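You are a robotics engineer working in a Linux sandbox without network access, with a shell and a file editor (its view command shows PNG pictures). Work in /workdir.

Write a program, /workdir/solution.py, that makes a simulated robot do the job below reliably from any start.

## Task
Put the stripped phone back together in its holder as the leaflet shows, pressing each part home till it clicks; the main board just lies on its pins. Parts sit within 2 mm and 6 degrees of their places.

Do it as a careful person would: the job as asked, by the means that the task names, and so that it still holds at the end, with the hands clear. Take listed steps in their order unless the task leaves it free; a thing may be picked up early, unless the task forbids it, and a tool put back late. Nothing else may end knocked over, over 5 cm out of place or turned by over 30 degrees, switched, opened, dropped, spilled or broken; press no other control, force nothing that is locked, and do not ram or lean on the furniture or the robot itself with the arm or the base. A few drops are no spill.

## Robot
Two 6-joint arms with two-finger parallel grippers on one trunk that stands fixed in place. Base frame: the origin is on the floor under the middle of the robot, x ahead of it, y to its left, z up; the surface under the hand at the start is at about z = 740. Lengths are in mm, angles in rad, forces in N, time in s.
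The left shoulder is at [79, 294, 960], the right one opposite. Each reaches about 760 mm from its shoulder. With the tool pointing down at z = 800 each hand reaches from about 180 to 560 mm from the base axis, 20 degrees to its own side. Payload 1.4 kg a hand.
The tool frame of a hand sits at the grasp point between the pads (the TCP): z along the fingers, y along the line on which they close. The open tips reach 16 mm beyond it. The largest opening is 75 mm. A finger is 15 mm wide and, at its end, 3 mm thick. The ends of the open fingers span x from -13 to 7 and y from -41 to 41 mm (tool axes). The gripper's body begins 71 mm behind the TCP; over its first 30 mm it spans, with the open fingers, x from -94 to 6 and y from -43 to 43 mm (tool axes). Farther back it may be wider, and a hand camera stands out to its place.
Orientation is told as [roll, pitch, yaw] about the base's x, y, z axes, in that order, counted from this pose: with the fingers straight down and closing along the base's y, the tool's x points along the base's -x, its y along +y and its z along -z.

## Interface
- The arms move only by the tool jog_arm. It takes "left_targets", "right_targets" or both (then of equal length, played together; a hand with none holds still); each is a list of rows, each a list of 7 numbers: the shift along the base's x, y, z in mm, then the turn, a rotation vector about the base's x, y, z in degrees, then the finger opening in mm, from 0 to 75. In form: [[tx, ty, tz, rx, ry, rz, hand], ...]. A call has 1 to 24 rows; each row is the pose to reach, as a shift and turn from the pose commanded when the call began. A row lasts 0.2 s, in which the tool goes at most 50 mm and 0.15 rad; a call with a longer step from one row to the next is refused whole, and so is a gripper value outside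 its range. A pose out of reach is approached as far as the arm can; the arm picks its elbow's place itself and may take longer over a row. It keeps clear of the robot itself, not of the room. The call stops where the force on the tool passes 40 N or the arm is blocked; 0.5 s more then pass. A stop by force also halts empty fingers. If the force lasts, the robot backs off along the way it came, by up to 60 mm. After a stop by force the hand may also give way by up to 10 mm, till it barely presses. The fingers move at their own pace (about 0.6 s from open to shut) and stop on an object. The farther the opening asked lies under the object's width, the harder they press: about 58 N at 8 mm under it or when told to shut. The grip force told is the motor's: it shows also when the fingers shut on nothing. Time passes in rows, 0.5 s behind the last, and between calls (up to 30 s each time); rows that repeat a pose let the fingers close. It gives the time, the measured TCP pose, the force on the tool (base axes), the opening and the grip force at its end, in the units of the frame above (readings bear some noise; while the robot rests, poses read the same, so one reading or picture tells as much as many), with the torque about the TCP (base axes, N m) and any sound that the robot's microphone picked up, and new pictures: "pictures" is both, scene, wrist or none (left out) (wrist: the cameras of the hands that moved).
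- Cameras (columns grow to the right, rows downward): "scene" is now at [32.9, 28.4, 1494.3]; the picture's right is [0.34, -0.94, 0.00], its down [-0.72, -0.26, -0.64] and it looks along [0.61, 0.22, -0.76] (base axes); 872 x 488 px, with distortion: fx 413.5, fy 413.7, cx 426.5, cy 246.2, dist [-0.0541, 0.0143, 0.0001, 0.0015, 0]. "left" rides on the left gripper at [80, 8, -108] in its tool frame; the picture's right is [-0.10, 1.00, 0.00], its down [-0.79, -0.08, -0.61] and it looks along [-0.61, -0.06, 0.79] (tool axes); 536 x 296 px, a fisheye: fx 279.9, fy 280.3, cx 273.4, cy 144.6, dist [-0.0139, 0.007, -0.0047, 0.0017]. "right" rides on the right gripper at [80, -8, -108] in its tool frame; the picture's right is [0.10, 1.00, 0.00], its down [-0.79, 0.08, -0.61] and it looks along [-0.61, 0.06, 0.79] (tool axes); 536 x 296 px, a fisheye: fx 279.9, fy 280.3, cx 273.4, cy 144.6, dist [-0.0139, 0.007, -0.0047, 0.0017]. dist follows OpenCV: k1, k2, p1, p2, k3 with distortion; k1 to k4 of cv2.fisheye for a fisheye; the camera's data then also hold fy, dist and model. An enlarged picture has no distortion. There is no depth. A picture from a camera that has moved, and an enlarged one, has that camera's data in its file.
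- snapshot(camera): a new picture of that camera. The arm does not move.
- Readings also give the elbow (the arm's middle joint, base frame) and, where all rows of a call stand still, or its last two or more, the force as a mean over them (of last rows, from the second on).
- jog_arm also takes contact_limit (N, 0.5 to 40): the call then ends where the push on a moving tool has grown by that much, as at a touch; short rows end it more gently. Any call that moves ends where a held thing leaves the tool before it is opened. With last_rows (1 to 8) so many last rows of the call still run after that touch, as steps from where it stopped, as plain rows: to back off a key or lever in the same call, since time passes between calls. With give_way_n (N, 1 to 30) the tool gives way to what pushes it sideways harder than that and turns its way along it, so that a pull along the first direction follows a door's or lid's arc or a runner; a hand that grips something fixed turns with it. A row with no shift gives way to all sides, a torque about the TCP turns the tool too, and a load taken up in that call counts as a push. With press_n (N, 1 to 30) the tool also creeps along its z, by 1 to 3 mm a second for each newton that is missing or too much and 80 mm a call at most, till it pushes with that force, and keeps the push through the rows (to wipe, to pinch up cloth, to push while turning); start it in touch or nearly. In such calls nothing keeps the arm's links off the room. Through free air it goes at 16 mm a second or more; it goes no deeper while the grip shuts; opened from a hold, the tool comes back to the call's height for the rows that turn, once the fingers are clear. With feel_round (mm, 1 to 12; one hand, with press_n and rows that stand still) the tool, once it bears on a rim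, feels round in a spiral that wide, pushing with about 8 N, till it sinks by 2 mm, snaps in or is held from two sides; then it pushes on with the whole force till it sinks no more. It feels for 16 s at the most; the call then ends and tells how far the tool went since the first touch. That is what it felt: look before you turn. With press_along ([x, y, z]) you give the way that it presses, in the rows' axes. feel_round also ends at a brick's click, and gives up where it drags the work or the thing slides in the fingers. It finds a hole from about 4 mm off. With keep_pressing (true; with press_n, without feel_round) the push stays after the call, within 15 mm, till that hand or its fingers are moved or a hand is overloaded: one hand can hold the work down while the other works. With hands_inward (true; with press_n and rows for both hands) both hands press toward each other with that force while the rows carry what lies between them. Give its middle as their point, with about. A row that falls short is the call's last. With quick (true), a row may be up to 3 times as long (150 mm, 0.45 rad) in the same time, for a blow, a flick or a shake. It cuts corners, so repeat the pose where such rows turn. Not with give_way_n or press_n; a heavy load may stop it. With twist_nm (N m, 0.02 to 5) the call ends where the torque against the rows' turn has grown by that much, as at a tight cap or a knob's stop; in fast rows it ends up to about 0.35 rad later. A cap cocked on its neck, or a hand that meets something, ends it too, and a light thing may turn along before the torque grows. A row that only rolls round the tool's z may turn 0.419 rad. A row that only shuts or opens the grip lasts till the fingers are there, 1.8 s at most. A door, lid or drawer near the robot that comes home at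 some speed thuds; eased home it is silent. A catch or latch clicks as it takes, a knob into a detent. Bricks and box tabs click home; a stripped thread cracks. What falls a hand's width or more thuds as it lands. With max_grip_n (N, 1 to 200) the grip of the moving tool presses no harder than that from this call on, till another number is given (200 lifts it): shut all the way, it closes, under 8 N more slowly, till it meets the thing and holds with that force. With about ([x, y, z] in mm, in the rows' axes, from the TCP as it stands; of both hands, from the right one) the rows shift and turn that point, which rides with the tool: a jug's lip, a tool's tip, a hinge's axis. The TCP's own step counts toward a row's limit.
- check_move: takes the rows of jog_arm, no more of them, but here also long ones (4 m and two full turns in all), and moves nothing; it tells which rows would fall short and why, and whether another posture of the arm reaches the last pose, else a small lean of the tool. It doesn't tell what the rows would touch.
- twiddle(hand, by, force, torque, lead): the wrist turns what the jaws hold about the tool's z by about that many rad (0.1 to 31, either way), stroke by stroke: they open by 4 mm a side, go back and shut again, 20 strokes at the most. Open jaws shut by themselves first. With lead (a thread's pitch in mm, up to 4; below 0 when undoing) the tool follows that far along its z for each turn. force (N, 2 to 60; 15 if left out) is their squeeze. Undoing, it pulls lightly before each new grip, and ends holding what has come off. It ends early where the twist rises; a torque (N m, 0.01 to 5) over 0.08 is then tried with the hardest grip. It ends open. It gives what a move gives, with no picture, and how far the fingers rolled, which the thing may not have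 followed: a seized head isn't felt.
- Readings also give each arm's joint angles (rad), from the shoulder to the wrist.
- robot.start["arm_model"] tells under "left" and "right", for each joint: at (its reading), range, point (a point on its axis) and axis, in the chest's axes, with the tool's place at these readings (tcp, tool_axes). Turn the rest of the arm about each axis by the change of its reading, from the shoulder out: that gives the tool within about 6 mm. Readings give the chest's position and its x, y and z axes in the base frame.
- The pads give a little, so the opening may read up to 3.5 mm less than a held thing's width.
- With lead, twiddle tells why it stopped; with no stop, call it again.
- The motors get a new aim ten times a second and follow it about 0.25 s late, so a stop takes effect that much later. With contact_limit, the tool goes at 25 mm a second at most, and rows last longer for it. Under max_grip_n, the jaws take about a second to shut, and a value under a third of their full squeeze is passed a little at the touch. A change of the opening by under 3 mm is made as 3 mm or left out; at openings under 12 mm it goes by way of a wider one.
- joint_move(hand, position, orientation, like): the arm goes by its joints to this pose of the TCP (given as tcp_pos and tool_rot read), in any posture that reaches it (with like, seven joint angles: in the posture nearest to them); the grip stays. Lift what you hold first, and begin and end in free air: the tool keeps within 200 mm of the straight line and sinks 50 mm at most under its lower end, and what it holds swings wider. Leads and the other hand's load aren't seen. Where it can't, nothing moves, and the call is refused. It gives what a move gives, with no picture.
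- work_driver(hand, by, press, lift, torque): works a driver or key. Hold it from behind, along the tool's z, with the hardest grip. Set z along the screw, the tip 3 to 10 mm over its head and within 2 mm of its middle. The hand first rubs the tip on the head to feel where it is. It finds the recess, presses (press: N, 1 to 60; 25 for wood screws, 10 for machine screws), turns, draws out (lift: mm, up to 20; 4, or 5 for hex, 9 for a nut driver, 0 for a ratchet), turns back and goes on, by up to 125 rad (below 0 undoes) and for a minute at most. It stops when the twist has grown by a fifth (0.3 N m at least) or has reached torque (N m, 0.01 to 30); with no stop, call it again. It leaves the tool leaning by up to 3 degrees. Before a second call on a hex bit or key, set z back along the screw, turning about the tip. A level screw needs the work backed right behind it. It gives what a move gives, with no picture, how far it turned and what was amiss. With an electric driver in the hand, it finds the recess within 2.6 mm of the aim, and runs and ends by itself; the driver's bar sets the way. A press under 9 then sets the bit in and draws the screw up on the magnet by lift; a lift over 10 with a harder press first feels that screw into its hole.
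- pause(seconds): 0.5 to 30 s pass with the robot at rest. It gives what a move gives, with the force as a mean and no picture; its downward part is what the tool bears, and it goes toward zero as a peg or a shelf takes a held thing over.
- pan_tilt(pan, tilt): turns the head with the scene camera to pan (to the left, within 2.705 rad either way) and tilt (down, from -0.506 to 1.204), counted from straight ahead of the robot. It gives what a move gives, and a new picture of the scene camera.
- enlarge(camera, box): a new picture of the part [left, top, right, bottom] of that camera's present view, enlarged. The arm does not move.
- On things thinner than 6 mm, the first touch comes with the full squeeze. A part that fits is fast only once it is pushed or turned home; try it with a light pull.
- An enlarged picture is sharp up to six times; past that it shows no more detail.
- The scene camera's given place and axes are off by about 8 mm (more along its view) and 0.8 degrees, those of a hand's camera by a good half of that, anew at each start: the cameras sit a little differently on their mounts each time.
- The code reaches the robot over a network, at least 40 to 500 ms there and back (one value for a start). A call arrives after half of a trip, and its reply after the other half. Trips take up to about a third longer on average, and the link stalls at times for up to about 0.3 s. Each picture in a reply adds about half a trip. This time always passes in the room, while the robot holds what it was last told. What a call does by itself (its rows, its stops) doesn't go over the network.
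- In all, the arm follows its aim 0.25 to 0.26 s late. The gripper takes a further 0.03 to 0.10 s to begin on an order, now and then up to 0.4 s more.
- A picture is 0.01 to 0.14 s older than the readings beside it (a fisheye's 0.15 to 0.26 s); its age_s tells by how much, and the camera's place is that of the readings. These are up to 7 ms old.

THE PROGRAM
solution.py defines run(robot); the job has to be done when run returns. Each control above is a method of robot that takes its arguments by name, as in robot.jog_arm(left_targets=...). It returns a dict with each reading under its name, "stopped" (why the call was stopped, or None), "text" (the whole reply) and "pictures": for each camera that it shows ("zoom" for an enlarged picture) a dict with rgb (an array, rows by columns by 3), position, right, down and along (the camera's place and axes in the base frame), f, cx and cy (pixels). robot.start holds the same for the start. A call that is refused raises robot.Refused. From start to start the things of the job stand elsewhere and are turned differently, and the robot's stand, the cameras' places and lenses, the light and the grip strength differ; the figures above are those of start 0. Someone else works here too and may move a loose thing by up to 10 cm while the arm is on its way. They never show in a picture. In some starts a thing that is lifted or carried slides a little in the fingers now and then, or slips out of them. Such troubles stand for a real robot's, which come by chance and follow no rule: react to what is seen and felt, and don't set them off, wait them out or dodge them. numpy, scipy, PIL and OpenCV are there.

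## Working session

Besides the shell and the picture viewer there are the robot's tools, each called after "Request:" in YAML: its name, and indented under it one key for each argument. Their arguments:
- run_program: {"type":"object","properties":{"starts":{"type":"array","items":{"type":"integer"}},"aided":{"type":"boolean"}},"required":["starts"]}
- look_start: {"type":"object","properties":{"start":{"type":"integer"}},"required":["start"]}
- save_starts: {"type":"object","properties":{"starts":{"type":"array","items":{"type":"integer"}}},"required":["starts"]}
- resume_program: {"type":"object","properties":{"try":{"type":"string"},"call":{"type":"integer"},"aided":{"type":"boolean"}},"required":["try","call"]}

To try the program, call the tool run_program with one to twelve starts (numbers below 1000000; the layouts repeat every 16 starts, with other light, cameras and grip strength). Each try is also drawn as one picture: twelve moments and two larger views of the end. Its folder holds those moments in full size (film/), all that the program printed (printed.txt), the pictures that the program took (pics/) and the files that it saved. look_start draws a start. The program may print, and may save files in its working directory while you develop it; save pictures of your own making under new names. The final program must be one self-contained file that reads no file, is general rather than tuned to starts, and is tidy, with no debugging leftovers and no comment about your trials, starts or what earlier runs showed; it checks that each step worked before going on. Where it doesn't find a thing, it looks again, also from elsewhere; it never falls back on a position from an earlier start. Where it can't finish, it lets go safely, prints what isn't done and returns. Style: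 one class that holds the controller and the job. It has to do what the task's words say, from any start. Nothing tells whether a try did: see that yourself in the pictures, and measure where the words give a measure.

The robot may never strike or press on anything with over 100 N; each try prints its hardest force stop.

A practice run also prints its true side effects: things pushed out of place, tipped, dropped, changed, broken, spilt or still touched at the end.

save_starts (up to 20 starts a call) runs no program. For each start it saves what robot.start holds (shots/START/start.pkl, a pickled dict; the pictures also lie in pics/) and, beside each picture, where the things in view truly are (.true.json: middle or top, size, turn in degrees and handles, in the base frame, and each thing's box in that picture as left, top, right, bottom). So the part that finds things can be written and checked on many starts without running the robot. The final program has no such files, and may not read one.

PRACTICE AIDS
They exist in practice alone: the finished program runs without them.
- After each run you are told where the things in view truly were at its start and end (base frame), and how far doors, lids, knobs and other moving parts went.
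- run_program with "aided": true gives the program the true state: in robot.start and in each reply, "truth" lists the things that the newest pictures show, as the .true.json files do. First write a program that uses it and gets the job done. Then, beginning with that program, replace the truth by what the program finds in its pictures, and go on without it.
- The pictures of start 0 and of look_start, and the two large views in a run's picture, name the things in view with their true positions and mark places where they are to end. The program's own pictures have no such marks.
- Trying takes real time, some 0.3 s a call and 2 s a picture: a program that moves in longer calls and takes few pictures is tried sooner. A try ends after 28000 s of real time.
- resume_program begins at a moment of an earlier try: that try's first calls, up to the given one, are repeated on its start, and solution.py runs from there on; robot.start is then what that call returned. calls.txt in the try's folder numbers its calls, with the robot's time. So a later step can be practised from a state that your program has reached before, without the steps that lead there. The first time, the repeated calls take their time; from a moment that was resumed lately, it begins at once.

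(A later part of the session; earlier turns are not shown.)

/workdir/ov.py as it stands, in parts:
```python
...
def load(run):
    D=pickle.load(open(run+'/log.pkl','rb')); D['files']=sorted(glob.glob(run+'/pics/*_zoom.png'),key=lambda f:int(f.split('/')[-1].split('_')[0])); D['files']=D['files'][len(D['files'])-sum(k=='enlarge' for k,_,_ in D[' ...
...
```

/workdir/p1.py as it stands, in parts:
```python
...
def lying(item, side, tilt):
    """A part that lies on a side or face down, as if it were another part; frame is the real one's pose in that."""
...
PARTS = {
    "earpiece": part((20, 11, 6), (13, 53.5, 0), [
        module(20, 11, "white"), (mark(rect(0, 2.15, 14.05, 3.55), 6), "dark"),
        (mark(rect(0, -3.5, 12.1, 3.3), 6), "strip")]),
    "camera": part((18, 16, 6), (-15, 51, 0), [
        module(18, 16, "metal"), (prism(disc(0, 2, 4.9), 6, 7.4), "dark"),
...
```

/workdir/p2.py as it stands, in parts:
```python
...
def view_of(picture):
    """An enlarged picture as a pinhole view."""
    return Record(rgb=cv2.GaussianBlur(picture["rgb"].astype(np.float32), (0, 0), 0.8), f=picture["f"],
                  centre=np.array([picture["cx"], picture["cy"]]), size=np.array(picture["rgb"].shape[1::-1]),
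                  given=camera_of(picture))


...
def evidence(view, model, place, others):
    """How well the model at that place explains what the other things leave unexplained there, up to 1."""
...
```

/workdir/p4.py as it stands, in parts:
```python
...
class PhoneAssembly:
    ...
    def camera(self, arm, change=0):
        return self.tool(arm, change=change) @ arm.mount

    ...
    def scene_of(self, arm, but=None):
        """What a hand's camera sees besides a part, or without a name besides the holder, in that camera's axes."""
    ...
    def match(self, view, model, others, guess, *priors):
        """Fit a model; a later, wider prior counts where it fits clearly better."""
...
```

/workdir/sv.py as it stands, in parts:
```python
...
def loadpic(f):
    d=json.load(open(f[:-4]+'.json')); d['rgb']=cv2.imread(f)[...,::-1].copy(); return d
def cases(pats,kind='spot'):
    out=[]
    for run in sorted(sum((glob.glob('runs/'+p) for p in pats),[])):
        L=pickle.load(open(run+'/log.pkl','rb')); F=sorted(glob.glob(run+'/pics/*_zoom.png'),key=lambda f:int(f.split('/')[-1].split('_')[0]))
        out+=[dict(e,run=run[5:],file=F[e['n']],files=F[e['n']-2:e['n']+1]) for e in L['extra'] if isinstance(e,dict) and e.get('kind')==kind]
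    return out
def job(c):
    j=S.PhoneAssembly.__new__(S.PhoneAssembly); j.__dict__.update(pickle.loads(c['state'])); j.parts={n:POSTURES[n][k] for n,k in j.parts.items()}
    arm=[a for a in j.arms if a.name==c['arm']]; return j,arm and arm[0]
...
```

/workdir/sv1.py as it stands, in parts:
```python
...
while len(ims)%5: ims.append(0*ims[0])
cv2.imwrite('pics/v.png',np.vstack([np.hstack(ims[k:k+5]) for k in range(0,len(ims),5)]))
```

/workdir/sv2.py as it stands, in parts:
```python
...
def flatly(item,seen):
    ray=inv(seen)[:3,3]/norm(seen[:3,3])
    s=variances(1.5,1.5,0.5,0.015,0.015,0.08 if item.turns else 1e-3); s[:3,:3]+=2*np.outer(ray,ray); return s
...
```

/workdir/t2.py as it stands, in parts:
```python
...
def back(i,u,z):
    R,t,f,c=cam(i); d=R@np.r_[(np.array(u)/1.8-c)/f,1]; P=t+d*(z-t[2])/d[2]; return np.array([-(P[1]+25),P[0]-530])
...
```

```bash
cd /workdir; cat > sv3.py <<'E'
import pickle,sys,numpy as np,collections
R=pickle.load(open('sv2.pkl','rb'))
def cls(t): return 0 if t<45 else 1 if t>135 else 2
def good(r,d): return np.linalg.norm((d['centre']-r['true'])[:2])<4 and abs(d['centre'][2]-r['true'][2])<3 and abs(d['tilt']-r['truth']['tilt'])<8
def old(r,d): return d['worth']+0.1*(d['k']==0)+0.05*d['cur'] if d['kind']=='loose' else -9
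def rule(pl=0.1,pr=0.03,pf=0.1,up=0.1,cur=0.05,cnt=0.0,e=0.5):
    def f(r,d):
        w=d['share']*min(1,d['count']/45)+e*d['e']+up*(d['k']==0)*(r['name']!='shield')+cur*d['cur']+cnt*np.log(max(1,d['count']*d['share'])/80)
        if d['kind']=='loose': w-=pl+pr*max(0,abs(d['rest'])-2)+pf*(d['rough']<1)
        return w
    return f
def ev(f,show=False,thr=0.7):
    n=collections.Counter()
    for i,r in enumerate(R):
        d=max(r['out'],key=lambda d:f(r,d)); w=f(r,d)
        any_=any(good(r,x) for x in r['out'])
        k='ok' if good(r,d) and w>thr else 'rej-good' if good(r,d) else ('rej' if any_ else 'rej-none') if w<=thr else 'wrong' if any_ else 'wrong-none'
        n[k]+=1
        if show and k not in('ok','rej-none'):
            def s(d): return f"k{d['k']} {d['kind']} w{f(r,d):.2f} sh{d['share']:.2f}/{d['count']} e{d['e']:.2f} rest{d['rest']:.1f} ro{d['rough']:.0f} t{d['tilt']:.0f} err{(d['centre']-r['true']).round().astype(int).tolist()}"
            g=[x for x in r['out'] if good(r,x)]
            print(i,k,r['run'][9:],r['call'],r['name'][:7],'T',r['truth']['tilt'],'' if r['vis'] else 'INVIS','|',s(d),'|',s(max(g,key=lambda d:f(r,d))) if g else '')
    return dict(n)
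if __name__=='__main__':
    print('old',ev(old)); print(ev(rule(),True))
    for kw in [dict(cnt=0.1),dict(cnt=0.2),dict(cnt=0.2,up=0),dict(cnt=0.1,up=0.05),dict(e=1),dict(e=1,cnt=0.2,up=0),dict(pl=0.05),dict(pl=0.2),dict(pf=0.3),dict(cur=0)]: print(kw,ev(rule(**kw)))
E
python3 sv3.py
```

```text
old {'ok': 79, 'wrong': 35, 'rej-none': 3, 'wrong-none': 34, 'rej': 2, 'rej-good': 2}
14 wrong 0 494 chargin T 180  | k1 flat w1.24 sh1.00/38 e0.70 rest-1.9 ro0 t180 err[-1, -3, -4] | k1 flat w1.24 sh0.81/48 e0.75 rest-0.4 ro0 t180 err[0, -2, 0]
28 wrong-none 0 1159 main bo T 180  | k1 flat w1.35 sh0.99/80 e0.63 rest-0.1 ro0 t180 err[2, -4, 1] | 
30 wrong-none 0 1760 shield T 180  | k0 flat w0.95 sh0.77/91 e0.35 rest-0.3 ro0 t3 err[-1, -4, 0] | 
31 wrong-none 0 1833 shield T 180  | k0 flat w1.24 sh0.98/53 e0.43 rest-0.2 ro6 t1 err[0, -1, 0] | 
34 wrong-none 0 1880 shield T 178  | k2 loose w0.90 sh0.76/95 e0.38 rest0.8 ro13 t87 err[-50, -22, -9] | 
35 wrong-none 0 2097 battery T 180  | k1 flat w1.44 sh0.99/113 e0.79 rest-0.0 ro6 t180 err[1, -4, 1] | 
43 wrong-none 13 254 camera T 180  | k1 flat w1.37 sh0.94/69 e0.76 rest-1.7 ro0 t179 err[1, -4, -1] | 
47 wrong-none 13 397 chargin T 90  | k3 flat w1.35 sh0.99/73 e0.63 rest-0.7 ro0 t90 err[2, -4, -1] | 
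49 wrong 13 549 chargin T 90  | k5 flat w1.34 sh1.00/45 e0.57 rest-0.5 ro0 t90 err[2, -4, 0] | k5 loose w1.14 sh1.00/45 e0.59 rest-1.4 ro0 t89 err[2, -3, -1]
51 wrong 13 630 motor T 28  | k0 flat w0.75 sh0.45/60 e0.29 rest-2.6 ro8 t0 err[-1, 0, -5] | k2 loose w-0.17 sh0.00/0 e0.05 rest-1.2 ro0 t36 err[-1, -2, 0]
57 wrong-none 13 849 main bo T 180  | k1 flat w1.44 sh0.99/79 e0.81 rest-1.7 ro6 t179 err[0, -4, 0] | 
59 wrong 13 944 shield T 90  | k2 loose w0.92 sh0.98/48 e0.23 rest-2.9 ro0 t105 err[-3, -1, -3] | k2 flat w0.90 sh0.77/52 e0.17 rest-1.2 ro0 t90 err[-2, -4, -1]
60 wrong-none 13 965 shield T 180  | k1 flat w1.23 sh0.83/144 e0.69 rest-0.6 ro0 t179 err[2, -5, 0] | 
61 wrong-none 13 1476 battery T 180  | k1 flat w1.41 sh1.00/113 e0.72 rest0.4 ro6 t180 err[1, -5, 1] | 
62 wrong-none 13 1479 battery T 180  | k1 flat w1.38 sh0.96/108 e0.72 rest-1.3 ro6 t179 err[2, -5, 0] | 
63 wrong-none 13 1501 battery T 0  | k0 flat w1.45 sh1.00/230 e0.59 rest-0.6 ro0 t0 err[2, -3, 0] | 
64 wrong-none 13 1524 battery T 0  | k0 flat w1.38 sh0.92/236 e0.62 rest-0.4 ro0 t0 err[1, -4, 0] | 
65 rej-good 13 1569 back co T 0 INVIS | k0 loose w0.68 sh0.48/75 e0.65 rest-4.5 ro0 t6 err[-2, 0, -3] | k0 loose w0.68 sh0.48/75 e0.65 rest-4.5 ro0 t6 err[-2, 0, -3]
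79 wrong-none 14 481 chargin T 180  | k1 flat w1.24 sh0.81/47 e0.76 rest-0.5 ro0 t180 err[1, -4, 0] | 
83 wrong-none 14 619 motor T 180  | k1 flat w1.09 sh0.82/40 e0.62 rest-1.3 ro0 t179 err[0, -4, -1] | 
86 wrong 14 793 motor T 90  | k2 flat w1.05 sh1.00/37 e0.35 rest-0.3 ro0 t90 err[0, 6, 0] | k2 flat w0.50 sh0.36/45 e0.19 rest-0.4 ro0 t91 err[0, 3, 0]
96 wrong 14 1128 main bo T 0  | k0 flat w1.28 sh0.91/111 e0.44 rest-0.2 ro0 t2 err[-7, 6, -1] | k0 flat w0.20 sh0.18/111 e-0.26 rest-0.1 ro6 t0 err[1, -1, -1]
97 wrong-none 14 1215 main bo T 0  | k0 flat w1.40 sh1.00/93 e0.51 rest0.1 ro0 t1 err[-4, 2, -1] | 
98 wrong 14 1283 shield T 90  | k2 flat w0.94 sh0.77/52 e0.25 rest-2.9 ro0 t90 err[-2, -2, -3] | k2 flat w0.91 sh0.73/52 e0.26 rest-2.2 ro0 t90 err[-2, -2, -2]
108 rej 8 103 earpiec T 180  | k0 flat w0.68 sh0.76/34 e0.00 rest-0.6 ro0 t0 err[3, 0, -1] | k1 flat w0.63 sh1.00/26 e0.00 rest-0.6 ro0 t180 err[3, 0, -1]
124 wrong-none 8 643 motor T 180  | k1 flat w0.95 sh0.93/27 e0.69 rest-0.8 ro0 t180 err[1, -4, -1] | 
125 wrong-none 8 648 motor T 180  | k1 flat w1.23 sh0.92/38 e0.80 rest-1.4 ro0 t180 err[1, -4, -1] | 
126 wrong-none 8 724 motor T 180  | k1 flat w0.98 sh0.74/38 e0.61 rest-0.9 ro0 t180 err[2, -4, -1] | 
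127 wrong 8 732 motor T 180  | k0 flat w0.90 sh0.58/45 e0.33 rest-0.7 ro0 t0 err[3, -3, -1] | k1 loose w0.40 sh0.93/14 e0.68 rest-3.0 ro0 t175 err[3, -2, -3]
131 wrong 8 917 loudspe T 180  | k2 flat w0.88 sh0.84/32 e0.57 rest-1.3 ro0 t90 err[2, 3, 4] | k1 flat w0.78 sh0.90/29 e0.30 rest-2.7 ro0 t180 err[1, -2, -3]
133 wrong-none 8 1236 loudspe T 180  | k1 flat w1.29 sh0.98/41 e0.70 rest-0.7 ro0 t180 err[-5, -7, 0] | 
134 wrong-none 8 1244 loudspe T 180  | k1 flat w1.26 sh0.97/40 e0.69 rest-0.6 ro0 t180 err[-5, -7, 0] | 
135 rej-good 8 1306 main bo T 162  | k1 loose w0.65 sh0.98/49 e-0.49 rest-3.0 ro15 t160 err[-1, -1, 1] | k1 loose w0.65 sh0.98/49 e-0.49 rest-3.0 ro15 t160 err[-1, -1, 1]
136 rej-good 8 1311 main bo T 162  | k1 loose w0.57 sh0.84/64 e-0.45 rest-1.7 ro15 t162 err[1, -1, 2] | k1 loose w0.57 sh0.84/64 e-0.45 rest-1.7 ro15 t162 err[1, -1, 2]
138 rej-good 8 1344 main bo T 180  | k1 loose w0.52 sh1.00/23 e0.12 rest-1.8 ro8 t178 err[-1, -2, 0] | k1 loose w0.52 sh1.00/23 e0.12 rest-1.8 ro8 t178 err[-1, -2, 0]
139 rej 8 1362 main bo T 180  | k0 loose w0.46 sh0.89/27 e-0.00 rest-4.5 ro8 t19 err[27, 24, -4] | k1 loose w0.36 sh0.76/21 e0.10 rest0.2 ro8 t179 err[0, 3, 2]
141 wrong 8 1511 shield T 90  | k2 flat w0.90 sh0.70/56 e0.31 rest-2.5 ro0 t90 err[4, -1, -2] | k2 flat w0.88 sh0.69/68 e0.28 rest-1.8 ro0 t90 err[4, -1, -1]
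142 wrong-none 8 1574 shield T 180  | k1 flat w1.12 sh0.84/143 e0.46 rest-1.1 ro0 t179 err[5, 0, -1] | 
143 wrong-none 8 1578 shield T 180  | k0 flat w1.01 sh0.73/78 e0.46 rest1.2 ro0 t0 err[3, 2, 1] | 
144 wrong-none 8 1603 shield T 0  | k0 loose w0.84 sh0.98/44 e0.07 rest-0.8 ro0 t1 err[-4, -3, -1] | 
145 wrong-none 8 1661 shield T 0  | k0 flat w0.94 sh0.82/49 e0.14 rest1.1 ro6 t1 err[0, -11, 3] | 
146 wrong-none 8 1684 shield T 0  | k0 flat w0.85 sh0.65/49 e0.30 rest2.1 ro3 t2 err[5, -3, 5] | 
148 wrong-none 8 1842 battery T 169  | k1 loose w1.21 sh0.99/118 e0.60 rest3.1 ro8 t168 err[-8, -8, 3] | 
150 wrong-none 8 1901 battery T 0  | k0 flat w1.37 sh0.97/222 e0.49 rest-0.1 ro0 t0 err[5, 3, 1] | 
151 wrong-none 8 1975 back co T 176 INVIS | k0 flat w0.97 sh0.87/68 e0.00 rest-2.0 ro6 t1 err[47, 20, 0] | 
152 wrong-none 8 1983 back co T 176  | k0 flat w1.26 sh0.82/172 e0.68 rest0.8 ro6 t3 err[2, -6, 1] | 
{'ok': 102, 'wrong': 10, 'rej-none': 7, 'wrong-none': 30, 'rej-good': 4, 'rej': 2}
{'cnt': 0.1} {'ok': 101, 'wrong': 8, 'rej-none': 7, 'wrong-none': 30, 'rej': 6, 'rej-good': 3}
{'cnt': 0.2} {'ok': 100, 'rej-good': 3, 'wrong': 6, 'rej-none': 8, 'wrong-none': 29, 'rej': 9}
{'cnt': 0.2, 'up': 0} {'ok': 100, 'rej-good': 3, 'wrong': 6, 'rej-none': 8, 'wrong-none': 29, 'rej': 9}
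{'cnt': 0.1, 'up': 0.05} {'ok': 101, 'wrong': 8, 'rej-none': 7, 'wrong-none': 30, 'rej': 6, 'rej-good': 3}
{'e': 1} {'ok': 103, 'rej-none': 4, 'wrong-none': 33, 'wrong': 10, 'rej': 2, 'rej-good': 3}
{'e': 1, 'cnt': 0.2, 'up': 0} {'ok': 103, 'rej-none': 5, 'wrong-none': 32, 'wrong': 9, 'rej': 3, 'rej-good': 3}
{'pl': 0.05} {'ok': 101, 'wrong': 14, 'rej-none': 5, 'wrong-none': 32, 'rej-good': 2, 'rej': 1}
{'pl': 0.2} {'ok': 103, 'wrong': 9, 'rej-none': 7, 'wrong-none': 30, 'rej': 3, 'rej-good': 3}
{'pf': 0.3} {'ok': 103, 'wrong': 9, 'rej-none': 7, 'wrong-none': 30, 'rej': 3, 'rej-good': 3}
{'cur': 0} {'ok': 100, 'wrong': 10, 'rej-none': 7, 'wrong-none': 30, 'rej': 3, 'rej-good': 5}
```

```bash
cd /workdir; sed -i 's/\[:2\])<4 and abs(d\[.centre.\]\[2\]-r\[.true.\]\[2\])<3/[:2])<8 and abs(d["centre"][2]-r["true"][2])<3.5/' sv3.py; cat > sv4.py <<'E'
from sv3 import *
import cv2
f=rule(); ims=[]
for i in map(int,sys.argv[1:]):
    r=R[i]; print(i,r['run'],r['call'],r['name'],r['truth']['tilt'],r['true'])
    for k in (0,1):
        d=max((x for x in r['out'] if x['k']==k),key=lambda d:f(r,d))
        print(f"    k{d['k']} {d['kind']} w{f(r,d):.2f} sh{d['share']:.2f}/{d['count']} e{d['e']:.2f} rest{d['rest']:.1f} t{d['tilt']:.0f} err{(d['centre']-r['true']).round().astype(int).tolist()}")
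    im=cv2.resize(cv2.imread(r['file']),(400,400)); cv2.putText(im,f"{i} t{r['truth']['tilt']}",(5,20),0,0.6,(0,0,255),2); ims.append(im)
while len(ims)%4: ims.append(0*ims[0])
cv2.imwrite('pics/v.png',np.vstack([np.hstack(ims[k:k+4]) for k in range(0,len(ims),4)]))
E
python3 sv4.py 30 31 60 99 142 143 144 151 152 135 108 138; python3 - <<'E'
import pickle
R=pickle.load(open('/workdir/sv2.pkl','rb'))
print([(i,r['name'][:5],r['truth']['tilt']) for i,r in enumerate(R) if r['name'] in('shield','back cover')])
E
```

```text
30 041_start0 1760 shield 180 [145.  -82.  -28.5]
    k0 flat w0.95 sh0.77/91 e0.35 rest-0.3 t3 err[-1, -4, 0]
    k1 flat w0.92 sh0.69/157 e0.34 rest-0.3 t179 err[-1, -4, 0]
31 041_start0 1833 shield 180 [-1.  34.   4.5]
    k0 flat w1.24 sh0.98/53 e0.43 rest-0.2 t1 err[0, -1, 0]
    k1 loose w0.52 sh0.62/92 e0.02 rest-2.3 t172 err[24, 13, -3]
60 041_start13 965 shield 180 [145.  -81.  -28.5]
    k0 flat w1.11 sh0.77/91 e0.69 rest-0.8 t2 err[2, -5, 0]
    k1 flat w1.23 sh0.83/144 e0.69 rest-0.6 t179 err[2, -5, 0]
99 041_start14 1309 shield 180 [147.  -81.  -28.5]
    k0 flat w1.02 sh1.00/43 e0.12 rest-0.9 t0 err[1, -2, -1]
    k1 flat w1.11 sh1.00/54 e0.12 rest-0.5 t180 err[1, -3, 0]
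142 041_start8 1574 shield 180 [126.  -79.  -28.5]
    k0 flat w1.03 sh0.79/89 e0.48 rest-1.4 t3 err[5, 0, -1]
    k1 flat w1.12 sh0.84/143 e0.46 rest-1.1 t179 err[5, 0, -1]
143 041_start8 1578 shield 180 [126.  -79.  -28.5]
    k0 flat w1.01 sh0.73/78 e0.46 rest1.2 t0 err[3, 2, 1]
    k1 flat w0.93 sh0.70/104 e0.46 rest0.8 t180 err[4, 2, 1]
144 041_start8 1603 shield 0 [ 80.  -49.  -28.5]
    k0 loose w0.84 sh0.98/44 e0.07 rest-0.8 t1 err[-4, -3, -1]
    k1 flat w0.31 sh0.50/86 e-0.39 rest4.4 t177 err[-17, 25, 13]
151 041_start8 1975 back cover 176 [ 199.  -143.   -27.5]
    k0 flat w0.97 sh0.87/68 e0.00 rest-2.0 t1 err[47, 20, 0]
    k1 loose w0.34 sh0.24/169 e0.36 rest-2.9 t177 err[25, 65, 0]
152 041_start8 1983 back cover 176 [ 199.  -143.   -27.5]
    k0 flat w1.26 sh0.82/172 e0.68 rest0.8 t3 err[2, -6, 1]
    k1 flat w1.14 sh0.72/266 e0.73 rest-0.2 t177 err[2, -6, 0]
135 041_start8 1306 main board 162 [161.  -12.  -23.5]
    k0 loose w0.25 sh0.45/83 e-0.40 rest-1.5 t20 err[-2, -3, 2]
    k1 loose w0.65 sh0.98/49 e-0.49 rest-3.0 t160 err[-1, -1, 1]
108 041_start8 103 earpiece 180 [158.  -90.  -27.5]
    k0 flat w0.68 sh0.76/34 e0.00 rest-0.6 t0 err[3, 0, -1]
    k1 flat w0.63 sh1.00/26 e0.00 rest-0.6 t180 err[3, 0, -1]
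138 041_start8 1344 main board 180 [ 96.  -11.  -28.5]
    k0 loose w0.41 sh0.42/45 e-0.02 rest-0.9 t3 err[8, 12, 0]
    k1 loose w0.52 sh1.00/23 e0.12 rest-1.8 t178 err[-1, -2, 0]
[(29, 'shiel', 90), (30, 'shiel', 180), (31, 'shiel', 180), (32, 'shiel', 178), (33, 'shiel', 178), (34, 'shiel', 178), (59, 'shiel', 90), (60, 'shiel', 180), (65, 'back ', 0), (66, 'back ', 0), (67, 'back ', 0), (98, 'shiel', 90), (99, 'shiel', 180), (103, 'back ', 180), (104, 'back ', 180), (105, 'back ', 0), (106, 'back ', 0), (140, 'shiel', 90), (141, 'shiel', 90), (142, 'shiel', 180), (143, 'shiel', 180), (144, 'shiel', 0), (145, 'shiel', 0), (146, 'shiel', 0), (147, 'shiel', 0), (151, 'back ', 176), (152, 'back ', 176), (153, 'back ', 176), (154, 'back ', 0)]
```

View /workdir/pics/v.png

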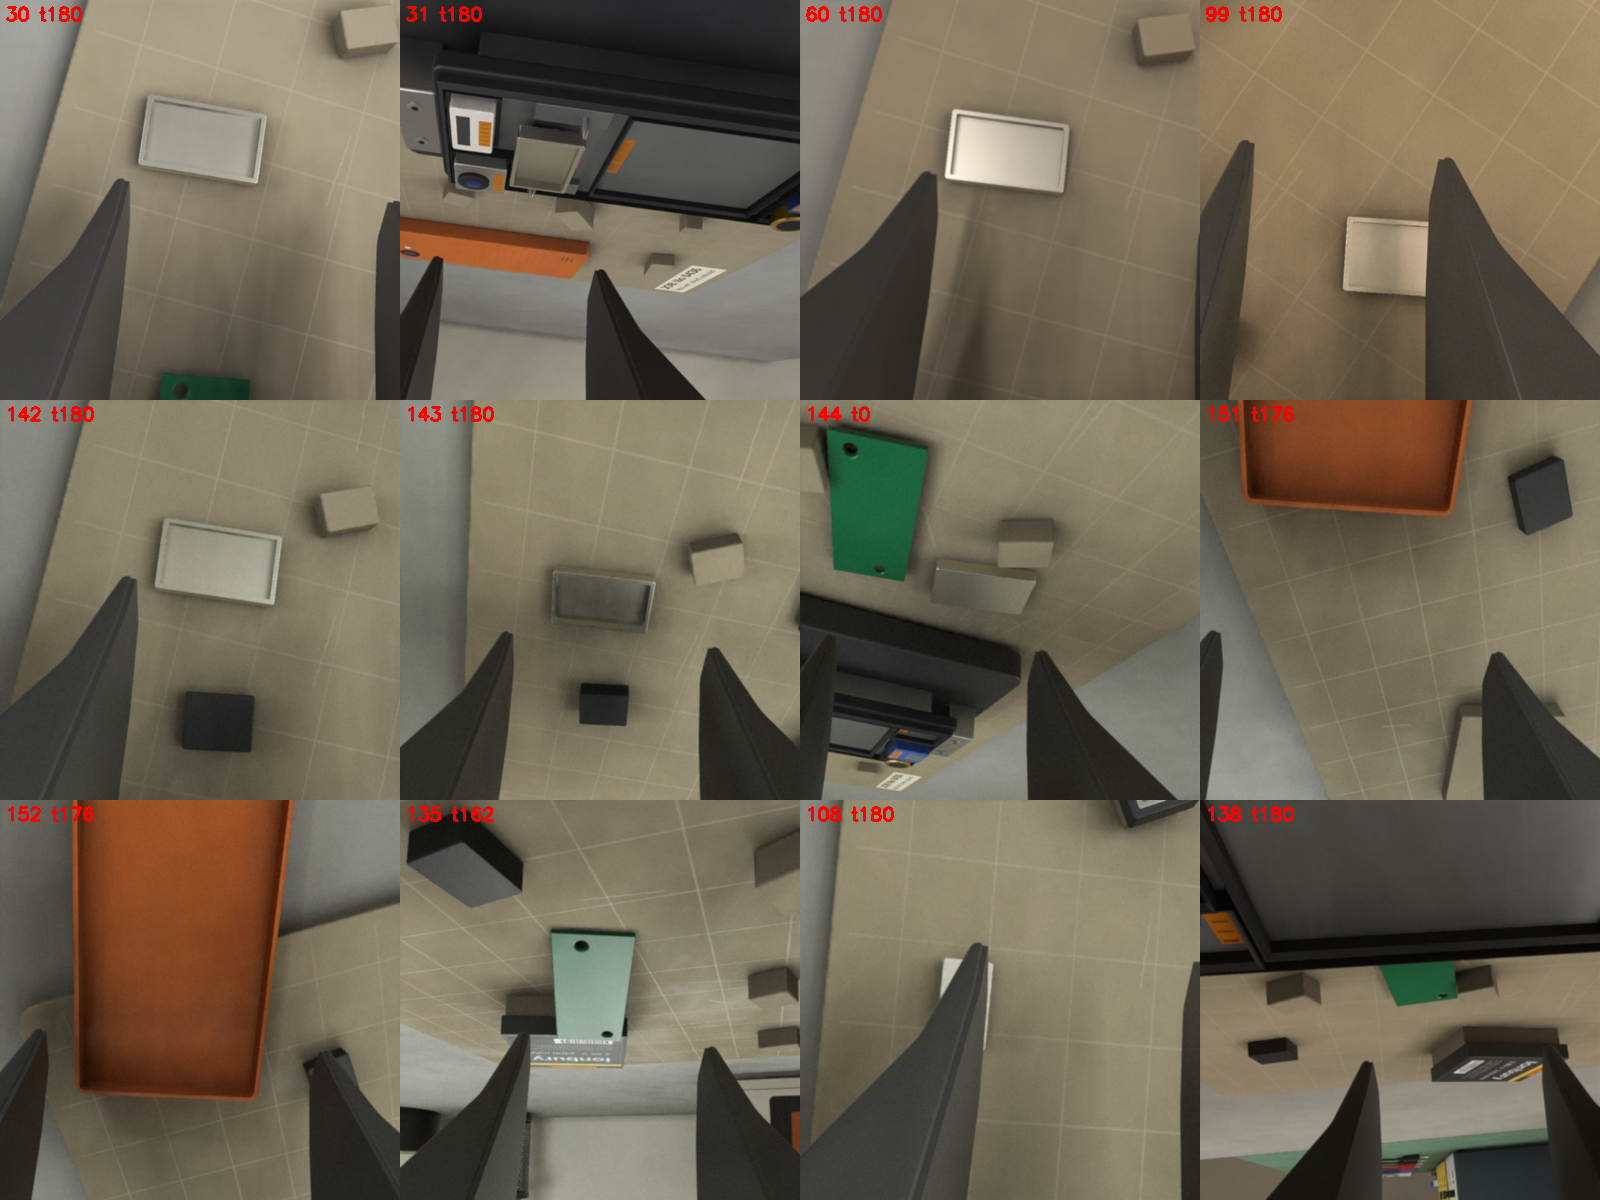

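```bash
cd /workdir; cat > sv5.py <<'E'
from sv2 import *
import sv3
R=sv3.R; f=sv3.rule()
C={(c['run'],c['call']):c for c in cases(['041*'])}
def w(i):
    r=R[i]; c=C[r['run'],r['call']]; j,arm=job(c); name=c['name']; view=view_of(loadpic(c['file'])); cam=j.camera(arm); back=inv(cam); scene=j.scene_of(arm,name)
    d=max((x for x in r['out'] if x['k'] in(0,1) and x['kind']=='flat'),key=lambda d:f(r,d)); s=f'{i} {name} T{r["truth"]["tilt"]}: '
    g=back@d['real']
    m=j.match(view,PARTS[name].model,scene,g,flatly(PARTS[name],g)); s+=f'up {m.share:.2f}/{m.share*m.count:.0f} |'
    for wall in (0.8,1.2,1.5,1.8,2.2):
        item=lying(Record(**vars(PARTS[name])|dict(wall=wall)),0,np.pi)
        m=j.match(view,item.model,scene,g,flatly(item,g)); s+=f' {wall}: {m.share:.2f}/{m.share*m.count:.0f} e{evidence(view,item.model,m.place,scene):.2f}'
    return s
with mp.Pool(2) as P: print('\n'.join(P.map(w,[30,31,60,99,142,143,144,145,146,103,104,152,153,66,67,105,106,154])))
E
OMP_NUM_THREADS=1 OPENBLAS_NUM_THREADS=1 python3 sv5.py
```

```text
30 shield T180: up 0.77/70 | 0.8: 0.65/102 e0.34 1.2: 0.74/117 e0.35 1.5: 0.50/78 e0.32 1.8: 0.52/81 e0.33 2.2: 0.57/83 e0.29
31 shield T180: up 0.98/52 | 0.8: 0.90/61 e0.31 1.2: 0.86/56 e0.42 1.5: 0.84/56 e0.42 1.8: 0.74/49 e0.42 2.2: 0.81/54 e0.41
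60 shield T180: up 0.77/70 | 0.8: 0.65/82 e0.08 1.2: 0.84/121 e0.69 1.5: 0.68/84 e0.69 1.8: 0.70/101 e0.66 2.2: 0.51/75 e0.66
99 shield T180: up 1.00/43 | 0.8: 0.59/47 e0.00 1.2: 1.00/54 e0.12 1.5: 0.76/41 e0.12 1.8: 0.85/46 e0.12 2.2: 0.77/41 e0.12
142 shield T180: up 0.80/70 | 0.8: 0.49/78 e0.05 1.2: 0.77/109 e0.42 1.5: 0.60/93 e0.46 1.8: 0.47/63 e0.44 2.2: 0.63/83 e0.43
143 shield T180: up 0.73/57 | 0.8: 0.49/51 e0.46 1.2: 0.47/49 e0.45 1.5: 0.56/58 e0.45 1.8: 0.49/50 e0.45 2.2: 0.42/42 e0.45
144 shield T0: up 0.68/49 | 0.8: 0.53/49 e0.05 1.2: 0.55/49 e0.06 1.5: 0.53/52 e0.06 1.8: 0.58/49 e0.06 2.2: 0.60/49 e0.07
145 shield T0: up 0.82/41 | 0.8: 0.59/46 e0.00 1.2: 0.62/49 e0.03 1.5: 0.58/45 e0.05 1.8: 0.56/40 e0.06 2.2: 0.57/42 e0.07
146 shield T0: up 0.60/30 | 0.8: 0.61/41 e0.30 1.2: 0.61/39 e0.31 1.5: 0.67/42 e0.29 1.8: 0.60/36 e0.31 2.2: 0.58/35 e0.32
103 back cover T180: up 0.37/46 | 0.8: 0.22/44 e0.25 1.2: 0.32/64 e0.22 1.5: 0.32/63 e0.22 1.8: 0.34/67 e0.22 2.2: 0.22/44 e0.22
104 back cover T180: up 0.55/96 | 0.8: 0.64/107 e0.69 1.2: 0.84/142 e0.70 1.5: 0.84/142 e0.70 1.8: 0.85/144 e0.71 2.2: 0.67/114 e0.71
152 back cover T176: up 0.82/141 | 0.8: 0.71/189 e0.72 1.2: 0.72/192 e0.73 1.5: 0.73/194 e0.73 1.8: 0.73/194 e0.73 2.2: 0.78/206 e0.71
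153 back cover T176: up 0.51/146 | 0.8: 0.66/117 e0.28 1.2: 0.82/146 e0.29 1.5: 0.84/151 e0.28 1.8: 0.89/189 e0.30 2.2: 0.70/150 e0.28
66 back cover T0: up 0.92/188 | 0.8: 0.73/160 e0.07 1.2: 0.71/156 e0.09 1.5: 0.70/157 e0.12 1.8: 0.66/156 e0.21 2.2: 0.51/124 e0.36
67 back cover T0: up 0.98/238 | 0.8: 0.69/144 e0.08 1.2: 0.62/129 e0.09 1.5: 0.62/127 e0.10 1.8: 0.61/125 e0.11 2.2: 0.61/124 e0.12
105 back cover T0: up 0.96/222 | 0.8: 0.58/133 e0.18 1.2: 0.58/133 e0.19 1.5: 0.57/132 e0.20 1.8: 0.58/133 e0.40 2.2: 0.58/133 e0.74
106 back cover T0: up 1.00/243 | 0.8: 0.61/126 e0.12 1.2: 0.62/126 e0.13 1.5: 0.62/125 e0.34 1.8: 0.53/123 e0.71 2.2: 0.66/124 e0.75
154 back cover T0: up 0.96/160 | 0.8: 0.83/135 e0.29 1.2: 0.83/135 e0.30 1.5: 0.82/135 e0.30 1.8: 0.82/135 e0.30 2.2: 0.82/135 e0.30
```

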